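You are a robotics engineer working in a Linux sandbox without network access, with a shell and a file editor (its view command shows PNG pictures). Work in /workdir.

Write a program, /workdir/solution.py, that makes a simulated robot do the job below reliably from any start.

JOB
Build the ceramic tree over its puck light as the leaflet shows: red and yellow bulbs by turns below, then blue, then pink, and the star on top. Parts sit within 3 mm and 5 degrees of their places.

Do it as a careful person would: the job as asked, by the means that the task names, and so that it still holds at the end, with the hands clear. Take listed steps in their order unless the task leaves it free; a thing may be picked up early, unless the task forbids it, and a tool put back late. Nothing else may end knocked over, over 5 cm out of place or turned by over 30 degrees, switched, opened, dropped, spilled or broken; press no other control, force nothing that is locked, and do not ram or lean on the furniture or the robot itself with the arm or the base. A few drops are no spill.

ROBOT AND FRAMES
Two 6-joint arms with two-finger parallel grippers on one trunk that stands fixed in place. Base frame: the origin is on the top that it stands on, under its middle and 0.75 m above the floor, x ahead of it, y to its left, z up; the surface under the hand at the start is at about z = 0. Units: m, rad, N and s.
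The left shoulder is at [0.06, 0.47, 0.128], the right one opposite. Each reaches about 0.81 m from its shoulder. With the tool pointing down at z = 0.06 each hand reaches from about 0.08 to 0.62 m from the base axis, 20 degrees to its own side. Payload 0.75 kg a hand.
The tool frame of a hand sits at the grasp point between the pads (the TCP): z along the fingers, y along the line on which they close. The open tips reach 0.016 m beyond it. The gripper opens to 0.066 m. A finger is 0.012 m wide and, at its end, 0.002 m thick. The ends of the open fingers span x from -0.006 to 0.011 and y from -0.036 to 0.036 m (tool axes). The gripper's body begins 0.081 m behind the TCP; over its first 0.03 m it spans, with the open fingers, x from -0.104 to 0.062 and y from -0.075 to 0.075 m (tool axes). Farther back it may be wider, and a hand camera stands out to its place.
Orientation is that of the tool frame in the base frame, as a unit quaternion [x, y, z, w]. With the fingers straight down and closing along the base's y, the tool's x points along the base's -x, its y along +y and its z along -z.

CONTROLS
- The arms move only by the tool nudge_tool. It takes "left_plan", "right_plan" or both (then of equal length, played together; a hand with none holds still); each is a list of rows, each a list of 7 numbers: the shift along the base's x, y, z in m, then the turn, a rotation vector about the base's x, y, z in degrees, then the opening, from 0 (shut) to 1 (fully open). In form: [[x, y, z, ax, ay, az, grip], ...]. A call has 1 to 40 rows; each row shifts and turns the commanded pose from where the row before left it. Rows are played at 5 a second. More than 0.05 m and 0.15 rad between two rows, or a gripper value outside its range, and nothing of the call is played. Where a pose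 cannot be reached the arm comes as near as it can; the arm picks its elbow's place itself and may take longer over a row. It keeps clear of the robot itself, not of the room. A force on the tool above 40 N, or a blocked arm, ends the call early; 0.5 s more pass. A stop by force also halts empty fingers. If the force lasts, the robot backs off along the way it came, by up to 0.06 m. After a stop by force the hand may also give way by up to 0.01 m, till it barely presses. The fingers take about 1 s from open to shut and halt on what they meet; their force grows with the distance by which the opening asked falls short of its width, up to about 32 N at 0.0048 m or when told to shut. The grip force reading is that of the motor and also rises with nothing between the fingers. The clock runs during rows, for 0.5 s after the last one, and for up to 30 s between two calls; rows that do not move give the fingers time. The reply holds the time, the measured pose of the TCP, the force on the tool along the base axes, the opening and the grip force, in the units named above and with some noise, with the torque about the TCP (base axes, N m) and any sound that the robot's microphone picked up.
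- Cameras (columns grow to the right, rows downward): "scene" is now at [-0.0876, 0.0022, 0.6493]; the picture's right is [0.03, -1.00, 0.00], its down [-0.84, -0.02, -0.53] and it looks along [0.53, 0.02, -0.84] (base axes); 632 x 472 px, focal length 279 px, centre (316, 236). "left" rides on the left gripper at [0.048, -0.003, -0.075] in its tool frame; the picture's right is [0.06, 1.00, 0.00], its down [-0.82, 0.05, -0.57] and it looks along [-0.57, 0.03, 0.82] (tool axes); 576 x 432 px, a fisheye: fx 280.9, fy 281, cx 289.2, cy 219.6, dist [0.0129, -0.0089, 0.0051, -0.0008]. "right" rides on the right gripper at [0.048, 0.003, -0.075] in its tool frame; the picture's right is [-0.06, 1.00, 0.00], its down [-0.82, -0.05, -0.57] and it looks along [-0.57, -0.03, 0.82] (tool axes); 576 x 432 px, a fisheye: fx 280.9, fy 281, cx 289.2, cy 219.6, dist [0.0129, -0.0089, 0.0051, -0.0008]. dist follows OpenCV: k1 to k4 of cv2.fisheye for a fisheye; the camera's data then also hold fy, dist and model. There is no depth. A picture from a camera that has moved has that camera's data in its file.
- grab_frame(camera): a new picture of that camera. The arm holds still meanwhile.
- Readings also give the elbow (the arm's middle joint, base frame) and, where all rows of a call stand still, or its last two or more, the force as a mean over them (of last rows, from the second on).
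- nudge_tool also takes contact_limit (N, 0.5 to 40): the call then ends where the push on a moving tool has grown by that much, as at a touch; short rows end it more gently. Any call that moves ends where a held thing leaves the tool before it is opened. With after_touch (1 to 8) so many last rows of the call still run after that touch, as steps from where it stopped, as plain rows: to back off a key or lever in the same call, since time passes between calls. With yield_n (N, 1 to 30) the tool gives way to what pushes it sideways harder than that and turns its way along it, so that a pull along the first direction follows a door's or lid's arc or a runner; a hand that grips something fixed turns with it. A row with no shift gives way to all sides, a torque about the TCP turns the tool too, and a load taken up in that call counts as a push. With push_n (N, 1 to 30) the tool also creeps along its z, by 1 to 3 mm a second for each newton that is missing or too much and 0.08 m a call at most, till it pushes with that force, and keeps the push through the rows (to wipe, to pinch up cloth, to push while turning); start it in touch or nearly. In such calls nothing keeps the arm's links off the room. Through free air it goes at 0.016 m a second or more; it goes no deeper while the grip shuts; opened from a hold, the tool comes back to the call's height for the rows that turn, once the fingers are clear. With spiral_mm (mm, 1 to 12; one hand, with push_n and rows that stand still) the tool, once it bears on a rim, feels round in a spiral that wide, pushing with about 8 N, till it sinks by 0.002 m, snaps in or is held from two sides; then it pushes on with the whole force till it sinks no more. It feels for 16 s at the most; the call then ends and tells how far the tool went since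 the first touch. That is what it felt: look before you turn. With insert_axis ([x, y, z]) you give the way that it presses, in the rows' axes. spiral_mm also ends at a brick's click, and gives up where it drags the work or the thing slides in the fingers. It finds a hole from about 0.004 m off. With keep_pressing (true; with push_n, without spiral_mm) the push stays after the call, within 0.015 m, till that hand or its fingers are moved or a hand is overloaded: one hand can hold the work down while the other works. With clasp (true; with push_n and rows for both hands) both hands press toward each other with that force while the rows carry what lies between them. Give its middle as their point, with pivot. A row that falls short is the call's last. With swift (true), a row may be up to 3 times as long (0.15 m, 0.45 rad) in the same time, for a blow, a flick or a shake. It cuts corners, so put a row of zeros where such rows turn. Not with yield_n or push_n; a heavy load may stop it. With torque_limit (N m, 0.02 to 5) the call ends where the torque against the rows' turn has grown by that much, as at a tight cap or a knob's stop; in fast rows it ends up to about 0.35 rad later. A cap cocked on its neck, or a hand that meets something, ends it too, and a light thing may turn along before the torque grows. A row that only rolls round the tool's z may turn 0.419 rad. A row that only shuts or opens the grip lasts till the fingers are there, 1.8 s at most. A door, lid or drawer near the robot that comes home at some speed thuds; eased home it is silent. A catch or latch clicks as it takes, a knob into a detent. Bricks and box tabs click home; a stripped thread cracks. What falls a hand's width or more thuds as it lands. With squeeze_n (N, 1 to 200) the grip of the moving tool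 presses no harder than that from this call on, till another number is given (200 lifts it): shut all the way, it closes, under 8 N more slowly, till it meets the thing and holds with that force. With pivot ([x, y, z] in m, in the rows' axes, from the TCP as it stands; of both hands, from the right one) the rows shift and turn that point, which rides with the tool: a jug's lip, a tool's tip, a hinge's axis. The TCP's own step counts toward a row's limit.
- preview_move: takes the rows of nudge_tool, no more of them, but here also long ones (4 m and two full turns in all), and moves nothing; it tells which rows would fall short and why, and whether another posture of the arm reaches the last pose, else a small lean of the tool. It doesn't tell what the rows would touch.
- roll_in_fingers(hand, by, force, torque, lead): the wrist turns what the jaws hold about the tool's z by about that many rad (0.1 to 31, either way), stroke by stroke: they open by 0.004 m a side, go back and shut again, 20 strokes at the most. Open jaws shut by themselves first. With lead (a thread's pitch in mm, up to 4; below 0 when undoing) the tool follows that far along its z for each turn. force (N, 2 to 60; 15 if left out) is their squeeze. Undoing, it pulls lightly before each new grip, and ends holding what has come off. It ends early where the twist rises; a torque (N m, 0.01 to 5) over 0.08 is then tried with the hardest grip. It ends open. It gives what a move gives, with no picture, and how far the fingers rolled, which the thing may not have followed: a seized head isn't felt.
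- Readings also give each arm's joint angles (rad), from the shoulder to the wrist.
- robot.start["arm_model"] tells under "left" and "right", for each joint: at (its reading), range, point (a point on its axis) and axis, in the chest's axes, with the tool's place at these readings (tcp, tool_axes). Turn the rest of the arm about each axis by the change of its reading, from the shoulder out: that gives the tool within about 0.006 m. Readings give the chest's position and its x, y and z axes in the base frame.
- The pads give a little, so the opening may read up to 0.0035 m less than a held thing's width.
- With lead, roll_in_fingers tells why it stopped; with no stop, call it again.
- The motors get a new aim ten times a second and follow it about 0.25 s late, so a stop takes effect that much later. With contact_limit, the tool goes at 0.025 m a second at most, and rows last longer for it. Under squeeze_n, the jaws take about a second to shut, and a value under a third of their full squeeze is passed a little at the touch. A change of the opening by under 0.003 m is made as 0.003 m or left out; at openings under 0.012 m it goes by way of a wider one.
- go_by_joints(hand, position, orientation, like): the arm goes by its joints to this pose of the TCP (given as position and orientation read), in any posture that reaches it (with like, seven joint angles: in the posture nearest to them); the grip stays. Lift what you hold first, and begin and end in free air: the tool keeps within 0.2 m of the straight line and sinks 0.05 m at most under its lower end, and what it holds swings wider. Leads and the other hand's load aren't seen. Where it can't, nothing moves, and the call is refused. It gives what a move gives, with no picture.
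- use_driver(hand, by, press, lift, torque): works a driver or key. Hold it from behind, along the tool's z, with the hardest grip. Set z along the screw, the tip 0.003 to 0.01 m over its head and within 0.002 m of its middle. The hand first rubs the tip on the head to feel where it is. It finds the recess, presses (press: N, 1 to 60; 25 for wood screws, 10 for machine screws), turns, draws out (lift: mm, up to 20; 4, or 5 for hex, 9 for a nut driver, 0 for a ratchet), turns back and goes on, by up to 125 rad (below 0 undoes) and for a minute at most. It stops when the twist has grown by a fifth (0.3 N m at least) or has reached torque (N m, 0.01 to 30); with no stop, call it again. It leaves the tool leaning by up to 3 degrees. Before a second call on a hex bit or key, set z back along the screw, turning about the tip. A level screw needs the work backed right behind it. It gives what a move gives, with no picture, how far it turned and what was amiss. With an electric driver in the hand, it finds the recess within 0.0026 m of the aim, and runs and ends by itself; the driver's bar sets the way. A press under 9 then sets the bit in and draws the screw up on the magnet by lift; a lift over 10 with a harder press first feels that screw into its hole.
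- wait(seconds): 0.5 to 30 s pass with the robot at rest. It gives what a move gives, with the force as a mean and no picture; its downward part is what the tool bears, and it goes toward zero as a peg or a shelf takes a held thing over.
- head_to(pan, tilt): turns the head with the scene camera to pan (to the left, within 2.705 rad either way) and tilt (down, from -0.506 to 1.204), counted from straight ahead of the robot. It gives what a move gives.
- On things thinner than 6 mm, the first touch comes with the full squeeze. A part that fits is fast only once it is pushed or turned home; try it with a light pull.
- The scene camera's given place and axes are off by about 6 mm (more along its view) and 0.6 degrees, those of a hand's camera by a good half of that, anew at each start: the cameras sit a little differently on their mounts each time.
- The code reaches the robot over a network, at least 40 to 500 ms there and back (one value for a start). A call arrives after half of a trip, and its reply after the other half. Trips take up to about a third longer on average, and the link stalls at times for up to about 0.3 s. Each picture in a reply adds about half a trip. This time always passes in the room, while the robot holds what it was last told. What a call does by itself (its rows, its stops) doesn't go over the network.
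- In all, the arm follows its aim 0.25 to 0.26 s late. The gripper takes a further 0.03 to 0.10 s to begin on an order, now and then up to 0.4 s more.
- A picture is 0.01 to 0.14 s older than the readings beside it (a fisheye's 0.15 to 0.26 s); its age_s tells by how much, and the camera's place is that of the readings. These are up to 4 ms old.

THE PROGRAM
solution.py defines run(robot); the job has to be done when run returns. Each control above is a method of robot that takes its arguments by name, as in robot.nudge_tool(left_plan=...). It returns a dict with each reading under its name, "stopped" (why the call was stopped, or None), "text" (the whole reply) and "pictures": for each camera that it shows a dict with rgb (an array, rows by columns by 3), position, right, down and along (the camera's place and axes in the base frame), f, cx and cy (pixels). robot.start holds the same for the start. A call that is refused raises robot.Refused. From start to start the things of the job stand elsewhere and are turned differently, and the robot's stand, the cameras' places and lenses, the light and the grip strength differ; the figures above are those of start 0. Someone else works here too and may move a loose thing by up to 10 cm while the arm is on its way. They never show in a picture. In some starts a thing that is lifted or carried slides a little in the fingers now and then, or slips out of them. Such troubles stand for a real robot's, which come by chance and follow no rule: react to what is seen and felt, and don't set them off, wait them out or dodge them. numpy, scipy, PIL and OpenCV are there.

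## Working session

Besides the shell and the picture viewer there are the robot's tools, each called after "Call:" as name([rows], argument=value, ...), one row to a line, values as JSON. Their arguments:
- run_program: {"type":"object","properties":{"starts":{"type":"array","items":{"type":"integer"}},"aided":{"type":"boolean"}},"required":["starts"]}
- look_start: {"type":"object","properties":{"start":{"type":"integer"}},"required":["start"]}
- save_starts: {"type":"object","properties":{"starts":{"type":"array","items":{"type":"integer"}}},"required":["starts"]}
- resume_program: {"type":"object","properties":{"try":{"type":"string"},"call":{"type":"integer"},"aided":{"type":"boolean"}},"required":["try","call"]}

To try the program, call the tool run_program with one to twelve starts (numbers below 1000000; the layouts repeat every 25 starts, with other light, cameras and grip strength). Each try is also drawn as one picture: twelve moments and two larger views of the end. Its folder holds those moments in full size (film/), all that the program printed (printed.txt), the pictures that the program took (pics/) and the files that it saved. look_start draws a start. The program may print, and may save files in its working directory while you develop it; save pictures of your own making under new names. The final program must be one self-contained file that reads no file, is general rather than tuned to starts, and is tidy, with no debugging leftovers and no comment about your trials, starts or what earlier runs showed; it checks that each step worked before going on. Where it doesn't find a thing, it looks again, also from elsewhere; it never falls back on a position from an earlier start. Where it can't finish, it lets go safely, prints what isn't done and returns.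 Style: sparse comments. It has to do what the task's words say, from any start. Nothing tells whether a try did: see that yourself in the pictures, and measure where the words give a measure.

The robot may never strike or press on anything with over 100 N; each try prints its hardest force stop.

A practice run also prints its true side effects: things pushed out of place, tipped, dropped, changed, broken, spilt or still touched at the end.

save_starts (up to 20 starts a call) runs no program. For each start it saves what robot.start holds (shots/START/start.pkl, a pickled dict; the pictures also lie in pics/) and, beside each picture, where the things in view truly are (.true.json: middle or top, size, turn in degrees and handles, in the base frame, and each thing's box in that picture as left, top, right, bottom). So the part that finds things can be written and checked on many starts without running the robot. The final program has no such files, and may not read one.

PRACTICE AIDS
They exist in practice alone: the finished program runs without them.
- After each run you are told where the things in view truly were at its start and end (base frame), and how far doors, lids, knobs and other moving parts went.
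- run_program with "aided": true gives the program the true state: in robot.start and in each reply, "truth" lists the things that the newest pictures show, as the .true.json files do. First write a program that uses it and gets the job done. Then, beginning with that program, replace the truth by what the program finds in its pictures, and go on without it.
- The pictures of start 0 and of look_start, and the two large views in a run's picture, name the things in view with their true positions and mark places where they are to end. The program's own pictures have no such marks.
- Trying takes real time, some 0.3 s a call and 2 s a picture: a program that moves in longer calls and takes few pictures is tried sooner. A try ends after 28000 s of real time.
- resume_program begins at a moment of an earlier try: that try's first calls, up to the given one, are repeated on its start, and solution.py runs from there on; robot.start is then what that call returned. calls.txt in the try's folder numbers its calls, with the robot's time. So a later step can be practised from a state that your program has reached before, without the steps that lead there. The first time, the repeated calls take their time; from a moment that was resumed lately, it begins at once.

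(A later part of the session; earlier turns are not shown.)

Call:
run_program(starts=[16,17,18,19,20,23,24,4], aided=true)

```text
start 16: the program ran to its end; ended at 817 s after 559 calls; force stops 0; side effects: none; picture: runs/026_start16/film.png
truly, at the start (base frame, m): puck light middle [0.16, 0.02, 0.018], turned 83.0 degrees; large tree tier middle [0.229, 0.202, 0.038], turned 113.0 degrees; red peg bulb middle [0.223, -0.327, 0.026], turned -90.0 degrees; yellow peg bulb middle [0.264, -0.469, 0.019], turned 167.0 degrees; red peg bulb middle [0.069, -0.121, 0.019], turned -11.0 degrees; yellow peg bulb middle [0.307, -0.285, 0.026], turned -90.0 degrees; red peg bulb middle [0.265, -0.243, 0.026], turned -90.0 degrees; yellow peg bulb middle [0.459, -0.198, 0.019], turned -119.0 degrees; medium tree tier middle [0.44, 0.086, 0.034], turned -75.0 degrees; blue peg bulb middle [0.102, -0.204, 0.019], turned -11.0 degrees; blue peg bulb middle [0.265, -0.327, 0.026], turned -90.0 degrees; blue peg bulb middle [0.307, -0.327, 0.026], turned -90.0 degrees; blue peg bulb middle [0.187, -0.144, 0.019], turned -133.0 degrees; blue peg bulb middle [0.157, -0.356, 0.019], turned -23.0 degrees; small tree tier middle [0.404, -0.29, 0.034], turned 105.0 degrees; pink peg bulb middle [0.307, -0.243, 0.026], turned -90.0 degrees
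truly, at the end (base frame, m): large tree tier middle [0.31, -0.051, 0.074], turned 90.0 degrees; red peg bulb middle [0.389, -0.051, 0.059], turned -128.0 degrees; yellow peg bulb middle [0.35, -0.12, 0.059], turned -85.0 degrees; red peg bulb middle [0.271, -0.119, 0.059], turned -50.0 degrees; yellow peg bulb middle [0.231, -0.051, 0.059], turned -128.0 degrees; red peg bulb middle [0.27, 0.018, 0.059], turned 163.0 degrees; yellow peg bulb middle [0.35, 0.018, 0.059], turned -101.0 degrees; medium tree tier middle [0.315, -0.05, 0.126], turned -90.0 degrees; blue peg bulb middle [0.366, -0.051, 0.115], turned 77.0 degrees; blue peg bulb middle [0.327, -0.105, 0.115], turned -37.0 degrees; blue peg bulb middle [0.265, -0.017, 0.115], turned 143.0 degrees; blue peg bulb middle [0.328, 0.003, 0.115], turned -132.0 degrees; blue peg bulb middle [0.264, -0.083, 0.115], turned -39.0 degrees; small tree tier middle [0.306, -0.056, 0.174], turned 151.0 degrees; pink peg bulb middle [0.291, -0.019, 0.163], turned 179.0 degrees; pink peg bulb middle [0.292, -0.082, 0.163], turned -89.0 degrees
miss blue bulb 460.3
The tree is built.

start 17: the program ran to its end; ended at 792 s after 516 calls; force stops 0; side effects: none; picture: runs/026_start17/film.png
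truly, at the start (base frame, m): puck light middle [0.193, -0.054, 0.018], turned 115.0 degrees; large tree tier middle [0.383, 0.203, 0.038], turned -101.0 degrees; red peg bulb middle [0.192, -0.261, 0.019], turned 150.0 degrees; yellow peg bulb middle [0.315, -0.369, 0.026], turned -90.0 degrees; red peg bulb middle [0.217, -0.316, 0.019], turned 25.0 degrees; yellow peg bulb middle [0.357, -0.285, 0.026], turned -90.0 degrees; red peg bulb middle [0.315, -0.243, 0.026], turned -90.0 degrees; yellow peg bulb middle [0.357, -0.201, 0.026], turned -90.0 degrees; medium tree tier middle [0.477, -0.26, 0.034], turned -178.0 degrees; blue peg bulb middle [0.273, -0.243, 0.026], turned -90.0 degrees; blue peg bulb middle [0.315, -0.327, 0.026], turned -90.0 degrees; blue peg bulb middle [0.357, -0.327, 0.026], turned -90.0 degrees; blue peg bulb middle [0.449, -0.139, 0.019], turned 55.0 degrees; blue peg bulb middle [0.15, -0.35, 0.019], turned -120.0 degrees; small tree tier middle [0.466, -0.494, 0.034], turned 176.0 degrees; pink peg bulb middle [0.357, -0.243, 0.026], turned -90.0 degrees
truly, at the end (base frame, m): puck light middle [0.361, -0.049, 0.054], turned 97.0 degrees; large tree tier middle [0.361, -0.051, 0.074], turned -149.0 degrees; red peg bulb middle [0.32, 0.018, 0.059], turned 45.0 degrees; yellow peg bulb middle [0.281, -0.052, 0.059], turned -89.0 degrees; red peg bulb middle [0.322, -0.121, 0.059], turned 42.0 degrees; yellow peg bulb middle [0.402, -0.119, 0.059], turned 19.0 degrees; red peg bulb middle [0.44, -0.049, 0.059], turned -88.0 degrees; yellow peg bulb middle [0.399, 0.019, 0.059], turned -87.0 degrees; medium tree tier middle [0.363, -0.055, 0.126], turned -163.0 degrees; blue peg bulb middle [0.417, -0.051, 0.115], turned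 -127.0 degrees; blue peg bulb middle [0.377, -0.104, 0.115], turned 16.0 degrees; blue peg bulb middle [0.316, -0.016, 0.115], turned 143.0 degrees; blue peg bulb middle [0.38, 0.003, 0.115], turned 20.0 degrees; blue peg bulb middle [0.315, -0.082, 0.115], turned -131.0 degrees; small tree tier middle [0.369, -0.05, 0.174], turned -92.0 degrees; pink peg bulb middle [0.345, -0.017, 0.163], turned -1.0 degrees
The tree is built.

start 18: the program ran to its end; ended at 899 s after 553 calls; force stops 0; side effects: none; picture: runs/026_start18/film.png
truly, at the start (base frame, m): puck light middle [0.218, 0.006, 0.018], turned -97.0 degrees; large tree tier middle [0.156, 0.157, 0.038], turned 168.0 degrees; red peg bulb middle [0.274, -0.329, 0.026], turned -88.0 degrees; yellow peg bulb middle [0.373, -0.429, 0.019], turned 91.0 degrees; red peg bulb middle [0.269, -0.203, 0.026], turned -88.0 degrees; yellow peg bulb middle [0.503, -0.224, 0.019], turned 36.0 degrees; red peg bulb middle [0.313, -0.243, 0.026], turned -88.0 degrees; yellow peg bulb middle [0.515, -0.167, 0.019], turned -127.0 degrees; medium tree tier middle [0.393, 0.107, 0.034], turned 179.0 degrees; blue peg bulb middle [0.271, -0.245, 0.026], turned -88.0 degrees; blue peg bulb middle [0.316, -0.327, 0.026], turned -88.0 degrees; blue peg bulb middle [0.465, -0.314, 0.019], turned -12.0 degrees; blue peg bulb middle [0.311, -0.201, 0.026], turned -88.0 degrees; blue peg bulb middle [0.276, -0.371, 0.026], turned -88.0 degrees; small tree tier middle [0.127, -0.269, 0.034], turned 37.0 degrees; pink peg bulb middle [0.446, -0.235, 0.019], turned -102.0 degrees
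truly, at the end (base frame, m): large tree tier middle [0.359, -0.05, 0.074], turned -150.0 degrees; red peg bulb middle [0.319, -0.118, 0.059], turned -85.0 degrees; yellow peg bulb middle [0.279, -0.049, 0.059], turned 128.0 degrees; red peg bulb middle [0.439, -0.051, 0.059], turned -136.0 degrees; yellow peg bulb middle [0.398, -0.119, 0.059], turned 126.0 degrees; red peg bulb middle [0.32, 0.019, 0.059], turned 167.0 degrees; yellow peg bulb middle [0.399, 0.019, 0.059], turned -110.0 degrees; medium tree tier middle [0.361, -0.054, 0.126], turned -163.0 degrees; blue peg bulb middle [0.416, -0.049, 0.115], turned -135.0 degrees; blue peg bulb middle [0.314, -0.015, 0.115], turned -177.0 degrees; blue peg bulb middle [0.376, -0.102, 0.115], turned 76.0 degrees; blue peg bulb middle [0.378, 0.005, 0.115], turned -68.0 degrees; blue peg bulb middle [0.314, -0.082, 0.115], turned -70.0 degrees; small tree tier middle [0.356, -0.042, 0.174], turned 31.0 degrees; pink peg bulb middle [0.397, -0.048, 0.163], turned -137.0 degrees; pink peg bulb middle [0.343, -0.08, 0.163], turned -70.0 degrees
miss blue bulb 605.6
The tree is built.

start 19: the program ran to its end; ended at 840 s after 598 calls; force stops 0; side effects: none; picture: runs/026_start19/film.png
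truly, at the start (base frame, m): puck light middle [0.112, 0.024, 0.018], turned -38.0 degrees; large tree tier middle [0.188, 0.279, 0.038], turned 87.0 degrees; red peg bulb middle [0.146, -0.307, 0.019], turned 27.0 degrees; yellow peg bulb middle [0.265, -0.369, 0.026], turned -90.0 degrees; red peg bulb middle [0.339, -0.145, 0.019], turned 16.0 degrees; yellow peg bulb middle [0.307, -0.285, 0.026], turned -90.0 degrees; red peg bulb middle [0.265, -0.243, 0.026], turned -90.0 degrees; yellow peg bulb middle [0.307, -0.201, 0.026], turned -90.0 degrees; medium tree tier middle [0.405, 0.141, 0.034], turned -121.0 degrees; blue peg bulb middle [0.168, -0.111, 0.019], turned 132.0 degrees; blue peg bulb middle [0.265, -0.327, 0.026], turned -90.0 degrees; blue peg bulb middle [0.364, -0.312, 0.019], turned 54.0 degrees; blue peg bulb middle [0.265, -0.201, 0.026], turned -90.0 degrees; blue peg bulb middle [0.142, -0.376, 0.019], turned -14.0 degrees; small tree tier middle [0.432, -0.191, 0.034], turned -118.0 degrees; pink peg bulb middle [0.348, -0.222, 0.019], turned -155.0 degrees
truly, at the end (base frame, m): large tree tier middle [0.31, -0.049, 0.074], turned 89.0 degrees; red peg bulb middle [0.27, -0.117, 0.059], turned 28.0 degrees; yellow peg bulb middle [0.23, -0.048, 0.059], turned -90.0 degrees; red peg bulb middle [0.39, -0.05, 0.059], turned -75.0 degrees; yellow peg bulb middle [0.348, -0.118, 0.059], turned -1.0 degrees; red peg bulb middle [0.272, 0.021, 0.059], turned 164.0 degrees; yellow peg bulb middle [0.351, 0.019, 0.059], turned -73.0 degrees; medium tree tier middle [0.311, -0.054, 0.126], turned -165.0 degrees; blue peg bulb middle [0.329, 0.003, 0.115], turned 93.0 degrees; blue peg bulb middle [0.324, -0.103, 0.115], turned -37.0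 degrees; blue peg bulb middle [0.265, -0.014, 0.115], turned -1.0 degrees; blue peg bulb middle [0.365, -0.051, 0.115], turned 37.0 degrees; blue peg bulb middle [0.262, -0.08, 0.115], turned 144.0 degrees; small tree tier middle [0.317, -0.049, 0.174], turned -91.0 degrees; pink peg bulb middle [0.292, -0.017, 0.163], turned 150.0 degrees; pink peg bulb middle [0.29, -0.079, 0.163], turned -91.0 degrees
turned medium tier -2.2 565.9
The tree is built.

start 20: the program ran to its end; ended at 1079 s after 575 calls; force stops 0; side effects: none; picture: runs/026_start20/film.png
truly, at the start (base frame, m): puck light middle [0.137, -0.123, 0.018], turned -121.0 degrees; large tree tier middle [0.099, 0.171, 0.038], turned -19.0 degrees; red peg bulb middle [0.168, -0.335, 0.019], turned -28.0 degrees; yellow peg bulb middle [0.265, -0.369, 0.026], turned -90.0 degrees; red peg bulb middle [0.145, -0.049, 0.019], turned -174.0 degrees; yellow peg bulb middle [0.48, -0.296, 0.019], turned -5.0 degrees; red peg bulb middle [0.265, -0.243, 0.026], turned -90.0 degrees; yellow peg bulb middle [0.294, -0.158, 0.019], turned 123.0 degrees; medium tree tier middle [0.413, 0.227, 0.034], turned 18.0 degrees; blue peg bulb middle [0.141, -0.174, 0.019], turned -68.0 degrees; blue peg bulb middle [0.265, -0.327, 0.026], turned -90.0 degrees; blue peg bulb middle [0.4, -0.263, 0.019], turned -127.0 degrees; blue peg bulb middle [0.265, -0.201, 0.026], turned -90.0 degrees; blue peg bulb middle [0.122, -0.3, 0.019], turned -110.0 degrees; small tree tier middle [0.456, -0.158, 0.034], turned 9.0 degrees; pink peg bulb middle [0.347, -0.221, 0.006], turned -103.0 degrees
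truly, at the end (base frame, m): large tree tier middle [0.31, -0.049, 0.074], turned -30.0 degrees; red peg bulb middle [0.389, -0.049, 0.059], turned -80.0 degrees; yellow peg bulb middle [0.231, -0.05, 0.059], turned -73.0 degrees; red peg bulb middle [0.271, -0.118, 0.059], turned 165.0 degrees; yellow peg bulb middle [0.35, -0.118, 0.059], turned 49.0 degrees; red peg bulb middle [0.271, 0.02, 0.059], turned -16.0 degrees; yellow peg bulb middle [0.35, 0.02, 0.059], turned 89.0 degrees; medium tree tier middle [0.313, -0.044, 0.126], turned -19.0 degrees; blue peg bulb middle [0.368, -0.05, 0.115], turned -138.0 degrees; blue peg bulb middle [0.327, -0.103, 0.115], turned -37.0 degrees; blue peg bulb middle [0.266, -0.015, 0.115], turned 160.0 degrees; blue peg bulb middle [0.33, 0.005, 0.115], turned -73.0 degrees; blue peg bulb middle [0.264, -0.081, 0.115], turned -149.0 degrees; small tree tier middle [0.308, -0.042, 0.174], turned 30.0 degrees; pink peg bulb middle [0.293, -0.079, 0.163], turned -63.0 degrees; pink peg bulb middle [0.293, -0.016, 0.163], turned -178.0 degrees
miss red bulb 267.8
turned small tier 5.6 956.1
turned small tier -6.7 986.2
The tree is built.

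start 23: the program ran to its end; ended at 767 s after 831 calls; force stops 0; side effects: none; picture: runs/026_start23/film.png
truly, at the start (base frame, m): puck light middle [0.115, 0.077, 0.018], turned 46.0 degrees; large tree tier middle [0.315, 0.297, 0.038], turned -3.0 degrees; red peg bulb middle [0.173, -0.288, 0.019], turned -2.0 degrees; yellow peg bulb middle [0.265, -0.369, 0.026], turned -90.0 degrees; red peg bulb middle [0.213, -0.067, 0.019], turned 113.0 degrees; yellow peg bulb middle [0.353, -0.252, 0.006], turned 88.0 degrees; red peg bulb middle [0.265, -0.243, 0.026], turned -90.0 degrees; yellow peg bulb middle [0.376, -0.255, 0.019], turned -140.0 degrees; medium tree tier middle [0.425, 0.11, 0.034], turned -73.0 degrees; blue peg bulb middle [0.223, -0.243, 0.026], turned -90.0 degrees; blue peg bulb middle [0.265, -0.327, 0.026], turned -90.0 degrees; blue peg bulb middle [0.374, -0.307, 0.019], turned -166.0 degrees; blue peg bulb middle [0.265, -0.201, 0.026], turned -90.0 degrees; blue peg bulb middle [0.2, -0.422, 0.006], turned 4.0 degrees; small tree tier middle [0.448, -0.171, 0.034], turned 110.0 degrees; pink peg bulb middle [0.307, -0.243, 0.026], turned -90.0 degrees
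truly, at the end (base frame, m): large tree tier middle [0.31, -0.049, 0.074], turned -30.0 degrees; red peg bulb middle [0.27, -0.118, 0.059], turned -1.0 degrees; yellow peg bulb middle [0.35, -0.118, 0.059], turned 23.0 degrees; red peg bulb middle [0.389, -0.049, 0.059], turned 76.0 degrees; yellow peg bulb middle [0.23, -0.05, 0.059], turned -8.0 degrees; red peg bulb middle [0.27, 0.019, 0.059], turned 163.0 degrees; yellow peg bulb middle [0.349, 0.02, 0.059], turned -121.0 degrees; medium tree tier middle [0.314, -0.049, 0.126], turned -90.0 degrees; blue peg bulb middle [0.223, -0.243, 0.026], turned -90.0 degrees; blue peg bulb middle [0.265, -0.327, 0.026], turned -90.0 degrees; blue peg bulb middle [0.374, -0.307, 0.019], turned -166.0 degrees; blue peg bulb middle [0.265, -0.201, 0.026], turned -90.0 degrees; blue peg bulb middle [0.2, -0.422, 0.006], turned 4.0 degrees; small tree tier middle [0.448, -0.171, 0.034], turned 110.0 degrees; pink peg bulb middle [0.307, -0.242, 0.026], turned -90.0 degrees; pink peg bulb middle [0.223, -0.285, 0.026], turned -90.0 degrees
fit_tier 216.0 Trouble: the large tier cannot be put in place as it is held.
Trouble: the left arm was stopped: stopped in row 4 (left hand): the arm was blocked; the commanded pose is now the measured one.
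Trouble: the left arm was stopped: stopped in row 8 (left hand): the arm was blocked; the commanded pose is now the measured one.
fit_bulb 616.1 Trouble: the blue bulb cannot be taken where it lies.
fit_bulb 616.1 Trouble: the blue bulb cannot be taken where it lies.
fit_bulb 616.1 Trouble: the blue bulb cannot be taken where it lies.
fit_bulb 616.1 Trouble: the blue bulb cannot be taken where it lies.
fit_bulb 616.1 Trouble: the blue bulb cannot be taken where it lies.
fit_bulb 616.1 Trouble: the blue bulb cannot be taken where it lies.
fit_bulb 616.1 Trouble: the blue bulb cannot be taken where it lies.
fit_bulb 616.1 Trouble: the blue bulb cannot be taken where it lies.
Gave up: a step failed again and again. Not done: bulbs of the medium tier, small tier, bulbs of the small tier, star.

start 24: the program ran to its end; ended at 874 s after 582 calls; force stops 0; side effects: none; picture: runs/026_start24/film.png
truly, at the start (base frame, m): puck light middle [0.133, 0.068, 0.018], turned -19.0 degrees; large tree tier middle [0.346, 0.302, 0.038], turned -104.0 degrees; red peg bulb middle [0.057, -0.265, 0.019], turned 176.0 degrees; yellow peg bulb middle [0.342, -0.387, 0.026], turned -62.0 degrees; red peg bulb middle [0.3, -0.149, 0.019], turned -67.0 degrees; yellow peg bulb middle [0.34, -0.293, 0.026], turned -62.0 degrees; red peg bulb middle [0.283, -0.275, 0.026], turned -62.0 degrees; yellow peg bulb middle [0.3, -0.218, 0.026], turned -62.0 degrees; medium tree tier middle [0.429, 0.094, 0.034], turned -65.0 degrees; blue peg bulb middle [0.048, -0.092, 0.019], turned 68.0 degrees; blue peg bulb middle [0.322, -0.349, 0.026], turned -62.0 degrees; blue peg bulb middle [0.359, -0.33, 0.026], turned -62.0 degrees; blue peg bulb middle [0.263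, -0.238, 0.026], turned -62.0 degrees; blue peg bulb middle [0.112, -0.312, 0.019], turned -26.0 degrees; small tree tier middle [0.448, -0.121, 0.034], turned 108.0 degrees; pink peg bulb middle [0.32, -0.256, 0.026], turned -62.0 degrees
truly, at the end (base frame, m): large tree tier middle [0.311, -0.05, 0.074], turned -148.0 degrees; red peg bulb middle [0.274, -0.12, 0.059], turned 141.0 degrees; yellow peg bulb middle [0.231, -0.054, 0.059], turned -76.0 degrees; red peg bulb middle [0.39, -0.047, 0.059], turned -157.0 degrees; yellow peg bulb middle [0.354, -0.117, 0.059], turned 10.0 degrees; red peg bulb middle [0.268, 0.017, 0.059], turned -151.0 degrees; yellow peg bulb middle [0.347, 0.02, 0.059], turned -49.0 degrees; medium tree tier middle [0.317, -0.049, 0.126], turned -87.0 degrees; blue peg bulb middle [0.268, -0.085, 0.115], turned 53.0 degrees; blue peg bulb middle [0.265, -0.019, 0.115], turned -111.0 degrees; blue peg bulb middle [0.368, -0.046, 0.115], turned -164.0 degrees; blue peg bulb middle [0.326, 0.005, 0.115], turned -39.0 degrees; blue peg bulb middle [0.331, -0.103, 0.115], turned 12.0 degrees; small tree tier middle [0.308, -0.055, 0.174], turned 153.0 degrees; pink peg bulb middle [0.348, -0.047, 0.163], turned 84.0 degrees; pink peg bulb middle [0.295, -0.081, 0.163], turned -42.0 degrees
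miss blue bulb 482.0
The tree is built.

start 4: the program ran to its end; ended at 913 s after 655 calls; force stops 0; side effects: none; picture: runs/026_start4/film.png
truly, at the start (base frame, m): puck light middle [0.084, -0.027, 0.018], turned 31.0 degrees; large tree tier middle [0.28, 0.343, 0.038], turned 113.0 degrees; red peg bulb middle [0.079, -0.262, 0.019], turned -88.0 degrees; yellow peg bulb middle [0.265, -0.369, 0.026], turned -90.0 degrees; red peg bulb middle [0.183, -0.077, 0.019], turned 153.0 degrees; yellow peg bulb middle [0.401, -0.284, 0.019], turned -124.0 degrees; red peg bulb middle [0.265, -0.243, 0.026], turned -90.0 degrees; yellow peg bulb middle [0.333, -0.141, 0.019], turned -59.0 degrees; medium tree tier middle [0.301, 0.132, 0.034], turned -64.0 degrees; blue peg bulb middle [0.079, -0.127, 0.019], turned 176.0 degrees; blue peg bulb middle [0.265, -0.327, 0.026], turned -90.0 degrees; blue peg bulb middle [0.47, -0.26, 0.019], turned 146.0 degrees; blue peg bulb middle [0.239, -0.163, 0.019], turned -106.0 degrees; blue peg bulb middle [0.17, -0.387, 0.006], turned -51.0 degrees; small tree tier middle [0.438, -0.11, 0.034], turned -77.0 degrees; pink peg bulb middle [0.307, -0.243, 0.026], turned -90.0 degrees
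truly, at the end (base frame, m): large tree tier middle [0.309, -0.049, 0.074], turned 90.0 degrees; red peg bulb middle [0.269, -0.118, 0.059], turned -123.0 degrees; yellow peg bulb middle [0.23, -0.049, 0.059], turned -90.0 degrees; red peg bulb middle [0.388, -0.049, 0.059], turned 79.0 degrees; yellow peg bulb middle [0.349, -0.118, 0.059], turned -11.0 degrees; red peg bulb middle [0.27, 0.02, 0.059], turned 164.0 degrees; yellow peg bulb middle [0.349, 0.019, 0.059], turned -94.0 degrees; medium tree tier middle [0.315, -0.048, 0.126], turned -91.0 degrees; blue peg bulb middle [0.264, -0.081, 0.115], turned 123.0 degrees; blue peg bulb middle [0.326, -0.102, 0.115], turned -35.0 degrees; blue peg bulb middle [0.366, -0.049, 0.115], turned 136.0 degrees; blue peg bulb middle [0.328, 0.005, 0.115], turned 55.0 degrees; blue peg bulb middle [0.265, -0.014, 0.115], turned 159.0 degrees; small tree tier middle [0.317, -0.048, 0.174], turned -91.0 degrees; pink peg bulb middle [0.346, -0.048, 0.163], turned 54.0 degrees; pink peg bulb middle [0.291, -0.079, 0.163], turned -77.0 degrees
fit_puck 94.2 Trouble: the large tier has been moved.
redo fit_bulb 475.1
turned medium tier 4.1 682.3
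redo fit_bulbs 685.7
turned small tier 5.2 807.6
turned small tier -2.3 844.2
turned small tier -2.9 858.3
redo fit_bulbs 861.8
The tree is built.
```

```bash
cd /workdir; ls; wc -l src/*.py; ls runs | tail -20
```

```text
build.sh
dev
mk.sh
mont.py
pics
runs
shots
solution.py
src
src_016
src_020
start0
truth.py
v
zoom.py
   294 src/a_core.py
   135 src/b_calib.py
   241 src/c_arm.py
   169 src/d_holes.py
   214 src/d_parts.py
   256 src/e_scene.py
    71 src/f_room.py
   364 src/g_bench.py
   280 src/h_job.py
   299 src/i_tree.py
  2323 total
023_start4
023_start6
023_start7
024_start5
025_start12
025_start13
025_start14
025_start21
025_start22
025_start4
025_start6
025_start7
026_start16
026_start17
026_start18
026_start19
026_start20
026_start23
026_start24
026_start4
```

```bash
cd /workdir; cat src/i_tree.py
```

```text
# ---------------------------------------------------------------- the job

CROWN = 0.135


class Job(Builder):
    """The steps of the job. Each tells whether it is done, and may be tried again."""

    # ---- getting ready

    def overview(self):
        """Finds the rough places of the parts whose places are not known."""
        views = self.wide_views()
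        while any(thing.T is None for thing in self.parts):
            view = next(views, None)
            if view is None:
                raise GiveUp('not found: ' + ', '.join(thing.name for thing in self.parts if thing.T is None))
            first = view.dist is None and not self.things
            self.spot(view)
            if first:
                self.cards = spot_cards(view, classes(view))
                self.landmarks = [(thing, thing.place) for thing in (self.base, self.rack) if thing.T is not None]

    def calibrate_cameras(self):
        for arm in (self.left, self.right):
            picture = self.robot.start['pictures'][arm.side]
            for _ in range(3):
                found = locate_camera(picture, arm.nominal_mount, arm.width)
                if found:
                    self.calibration.add_prior(arm.index[6:], *found)
                    break
                self.travel(arm, tool_pose(arm.place * [0.8, 0.8, 1], 0.0))
                picture = self.robot.grab_frame(camera=arm.side)['pictures'][arm.side]
        return True

    def study(self, arm, thing, height, distance, wanted, sides):
        """Looks at a part from several sides. Tells whether it was seen."""
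        seen = 0
        for turn, pitch in sides:
            if self.sight(self.look_at(arm, apply(thing.T, height * UP), distance, turn, pitch), thing):
                seen += 1
            else:
                self.find(thing)
            if seen == wanted:
                break
        return seen > 0

    def calibrate(self, arm):
        tier = min(self.tiers, key=lambda t: norm(t.place - arm.chain.shoulder) - 2 * t.radius)
        sides = (0, 0), (70, 10), (-70, 10), (0, 30), (40, 0), (-40, 20), (110, 0), (-110, 0)
        return self.study(arm, tier, 0.035, 0.09 + 0.6 * tier.radius, 4, sides)

    def measure_base(self, arm):
        return self.study(arm, self.base, COLLAR_TOP[0, 2], 0.07, 2, ((0, 10), (60, 20), (-60, 20), (0, 30), (100, 0)))

    def survey_rack(self):
        arm = self.arms_for(self.rack.place)[0]
        views = [self.look_at(arm, apply(self.rack.T, [0, along, RACK_TOP]), 0.12, turn)
                 for turn, along in ((0, 0), (80, -0.04), (-80, 0.04))]
        self.rack.put(measure_rack(views, self.rack.T))
        if sum(self.note_holes(view, self.rack, least=3) for view in views) < 2:
            self.rack.put(None)
            return False
        for view in views:
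            view.refresh()
            if not self.star.sure:
                self.note_star(view)
        for bulb in self.loose(self.star.colour):
            if not self.star.sure and self.rack.covers(bulb.place, 0.02):
                self.note_star(self.look_at(arm, bulb.middle, 0.08, -30, 20))
        for view in views:
            self.note_bulbs(view)
        return True

    def survey_bulbs(self):
        colours = [colour for tier in self.tiers for colour in tier.colours]
        for colour in HUES:
            self.find_bulbs(colour, colours.count(colour))
        return True

    # ---- things that lie on their sides

    def handy(self, thing, T):
        """Whether the right hand can take a thing up at a slant if it lies so."""
        grasp = thing.grasps()[0][1][0]
        tool = shifted(T, 0.003 * UP) @ grasp
        cost = self.rate(self.right, tool, hand_points(thing.span(grasp) + PLAY), self.room(thing), RISE)
        return cost < 1.5 and self.right.reaches(T @ grasp)

    def spare_places(self):
        return [p for p in self.free_places(self.right, 0.03) if norm(p - self.base.place) > CROWN + 0.02][:90:3]

    def lay_elsewhere(self, thing):
        for place in self.spare_places():
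            for turn in (0, 30, -30, 60, -60, 90, -90):
                T = thing.laid(place, self.right.azimuth(place) + np.pi + turn * DEG)
                raised = shifted(T, 0.003 * UP)
                if self.handy(thing, T) and self.plan(thing, raised, thing.flat_grasps())[1]:
                    self.set_down(self.pick(thing, raised, thing.flat_grasps()), T)
                    return
        raise Trouble('the %s cannot be taken where it lies' % thing.name)

    def stand_elsewhere(self, bulb):
        """Stands a bulb on the open table, where it can be gripped anew."""
        for place in self.spare_places()[:4]:
            raised = frame(place + 0.003 * UP)
            if self.plan(bulb, raised)[1]:
                arm = self.pick(bulb, raised)
                self.measure_held(arm.look())
                self.set_down(arm, frame(place))
                return
        raise Trouble('the %s cannot be taken where it is' % bulb.name)

    def clear_site(self):
        """Moves away lying bulbs that the large tier would overhang."""
        while True:
            self.inspect_bulbs()
            near = [bulb for bulb in self.bulbs if bulb.where == 'table' and norm(bulb.middle - self.base.place) < CROWN]
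            if not any(bulb.lying for bulb in near):
                return True
            self.lay_elsewhere(next(bulb for bulb in near if bulb.lying))

    # ---- the puck and the tiers

    def fit_puck(self):
        goal = upright(self.base.place + BASE_SEAT * UP)
        if not self.puck.sure:
            self.find(self.puck)
        if not self.base.sure:
            self.measure_base(self.right)
            return False
        if not self.sight(self.install(self.puck, goal), self.puck):
            self.find(self.puck)
        done = norm(self.puck.place - goal[:3, 3]) < 0.003
        self.base.where = self.puck.where = 'tree' if done else 'table'
        return done

    def tier_goal(self, tier):
        """As in the leaflet's view from above, a red, a blue and a pink socket lie straight behind the tree's axis."""
        k = self.tiers.index(tier)
        if k == 0:
            return frame(self.base.place + BASE_SEAT * UP)
        below = self.tiers[k - 1]
        return upright(apply(below.T, below.shoulder * UP), wrap(yaw_of(below.T), below.symmetry) / 2)

    def askew(self, tier):
        return wrap(yaw_of(tier.T) - yaw_of(self.tier_goal(tier)), tier.symmetry)

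    def fit_tier(self, tier):
        if tier.where != 'tree':
            self.find(tier)
            self.sight(self.install(tier, self.tier_goal(tier)), tier)
        seen = 0
        for turn in (0, 70, -70, 35, -35):
            seen += self.sight(self.look_at(self.right, tier.middle, 0.08 + 0.6 * tier.radius, turn, 10), tier)
            if seen == 3:
                break
        miss = norm(tier.place - self.tier_goal(tier)[:3, 3])
        if tier.sure and miss < 0.003 and max(tilt_of(tier.T), abs(self.askew(tier))) < 3 * DEG:
            return True
        tier.where = 'table'
        return False

    # ---- the bulbs and the star

    def empty(self, tier):
        taken = [thing.socket[1] for thing in self.fitted(tier)]
        return [k for k in range(len(tier.colours)) if tier.where == 'tree' and k not in taken]

    def seated(self, view, thing):
        """True if a bulb or the star is seen in its socket, False if the socket is seen empty, else None."""
        if self.open_socket(view, *thing.socket, 0.002) is not None:
            return False
        quality, T = measure_coloured(view, thing, thing.T, 0.003, freedoms((2, 2, 0), (0, 0, 5 * (thing is self.star))))
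        true = norm(difference(T, thing.T) * [1, 1, 1, 0, 0, 0.05]) < 0.003
        return True if true and quality > thing.least_quality - 0.05 else None

    def confirm(self, thing, view=None):
        """Checks that a bulb or the star sits in its socket, from other sides while there is doubt."""
        tier = thing.socket[0]
        looks = (self.look_at(self.right, thing.middle, 0.07, turn, 10) for turn in (0, 60, -60, 110, -110))
        for view in itertools.chain([view] if view else [], looks):
            self.note_turn(view, tier)
            verdict = self.seated(view, thing)
            if verdict is not None:
                break
        if not verdict:
            thing.put(self.landing(thing, shifted(thing.T, 0.04 * unit(thing.place - tier.place))))
        return bool(verdict)

    def turns_up(self, tier, k):
        """Whether a missing bulb has dropped into the socket k."""
        bulb = Bulb(tier.colours[k])
        bulb.socket = tier, k
        bulb.put(tier.seat(k), True, 'tree')
        if self.confirm(bulb):
            self.bulbs.append(bulb)
        return bulb in self.bulbs

    def fit_ornament(self, thing, tier, socket):
        goal = tier.seat(socket)
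        cost = self.plan(thing, goal)[0]
        if cost > 6 and thing.lying and not self.handy(thing, thing.T):
            self.lay_elsewhere(thing)
        elif cost > 12 and thing is not self.star:
            self.stand_elsewhere(thing)
        else:
            return self.confirm(thing, self.install(thing, goal, (tier, socket)))
        return False

    def fit_bulb(self, tier):
        """Awkward bulbs go first, into the sockets that suit them; the others fill the far sockets first."""
        colours = [tier.colours[k] for k in self.empty(tier)]
        if not colours:
            return True
        colour = max(sorted(colours), key=colours.count)
        goals = {k: tier.seat(k) for k in self.empty(tier) if tier.colours[k] == colour}
        self.inspect_bulbs()
        if len(self.loose(colour)) < len(goals) and any(self.turns_up(tier, k) for k in goals):
            return True
        self.find_bulbs(colour, len(goals))
        bulbs = sorted(self.loose(colour), key=lambda b: (not b.lying, norm(b.place - self.base.place)))
        if not bulbs:
            raise GiveUp('a %s bulb was not found' % colour)
        for bulb in bulbs:
            if bulb.lying or min(norm(bulb.place - self.right.chain.shoulder * [1, 1, 0]), norm(bulb.place) + 0.03) < 0.19:
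                cost, socket = min((self.plan(bulb, goal)[0], k) for k, goal in goals.items())
                if bulb.lying or cost < np.inf:
                    return self.fit_ornament(bulb, tier, socket)
        socket = max(goals, key=lambda k: norm(goals[k][:3, 3] - self.right.chain.shoulder))
        return self.fit_ornament(min(bulbs, key=lambda bulb: max(self.plan(bulb, goals[socket])[0], 3)), tier, socket)

    def fit_bulbs(self):
        """Fills all sockets of the tree as far as it is built, and looks it over."""
        for tier in self.tiers:
            while self.empty(tier):
                self.attempt(partial(self.fit_bulb, tier))
        built = [tier for tier in self.tiers if tier.where == 'tree']
        for turn in (40, -40):
            view = self.look_at(self.right, built[-1].middle, 0.13, turn, 20)
            for tier in built:
                self.note_turn(view, tier)
                if not all([self.seated(view, thing) is not False or self.confirm(thing) for thing in self.fitted(tier)]):
                    return False
        askew = self.askew(built[-1])
        if self.star.where != 'tree' and abs(askew) > 2.8 * DEG:
            self.twist(built[-1], -askew)
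            return False
        return True

    def fit_star(self):
        if self.star.where != 'tree':
            if not self.star.sure:
                self.find(self.star)
            if not self.fit_ornament(self.star, self.tiers[-1], 3):
                return False
        return self.fit_bulbs()

    # ---- the whole

    def steps(self):
        looks = [self.calibrate_cameras]
        for arm in (self.left, self.right):
            looks += [partial(self.calibrate, arm), partial(self.measure_base, arm)]
        steps = [(None, step) for step in looks + [self.survey_rack, self.survey_bulbs, self.clear_site]]
        steps.append((self.puck.name, self.fit_puck))
        for tier in self.tiers:
            steps += [(tier.name, partial(self.fit_tier, tier)), ('bulbs of the ' + tier.name, self.fit_bulbs)]
        return steps + [(self.star.name, self.fit_star)]

    def attempt(self, step):
        for tried in range(8):
            try:
                if tried:
                    self.recover()
                self.overview()
                if step():
                    return
            except (Trouble, self.robot.Refused) as trouble:
                print('Trouble: %s.' % trouble)
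        raise GiveUp('a step failed again and again')


def run(robot):
    job = Job(robot)
    steps = job.steps()
    try:
        while steps:
            job.attempt(steps[0][1])
            steps.pop(0)
        print('The tree is built.')
    except GiveUp as reason:
        print('Gave up: %s. Not done: %s.' % (reason, ', '.join(name for name, _ in steps if name)))
    finally:
        for action in (job.recover, partial(job.park, job.right), partial(job.park, job.left)):
            with suppress(Trouble):
                action()
```

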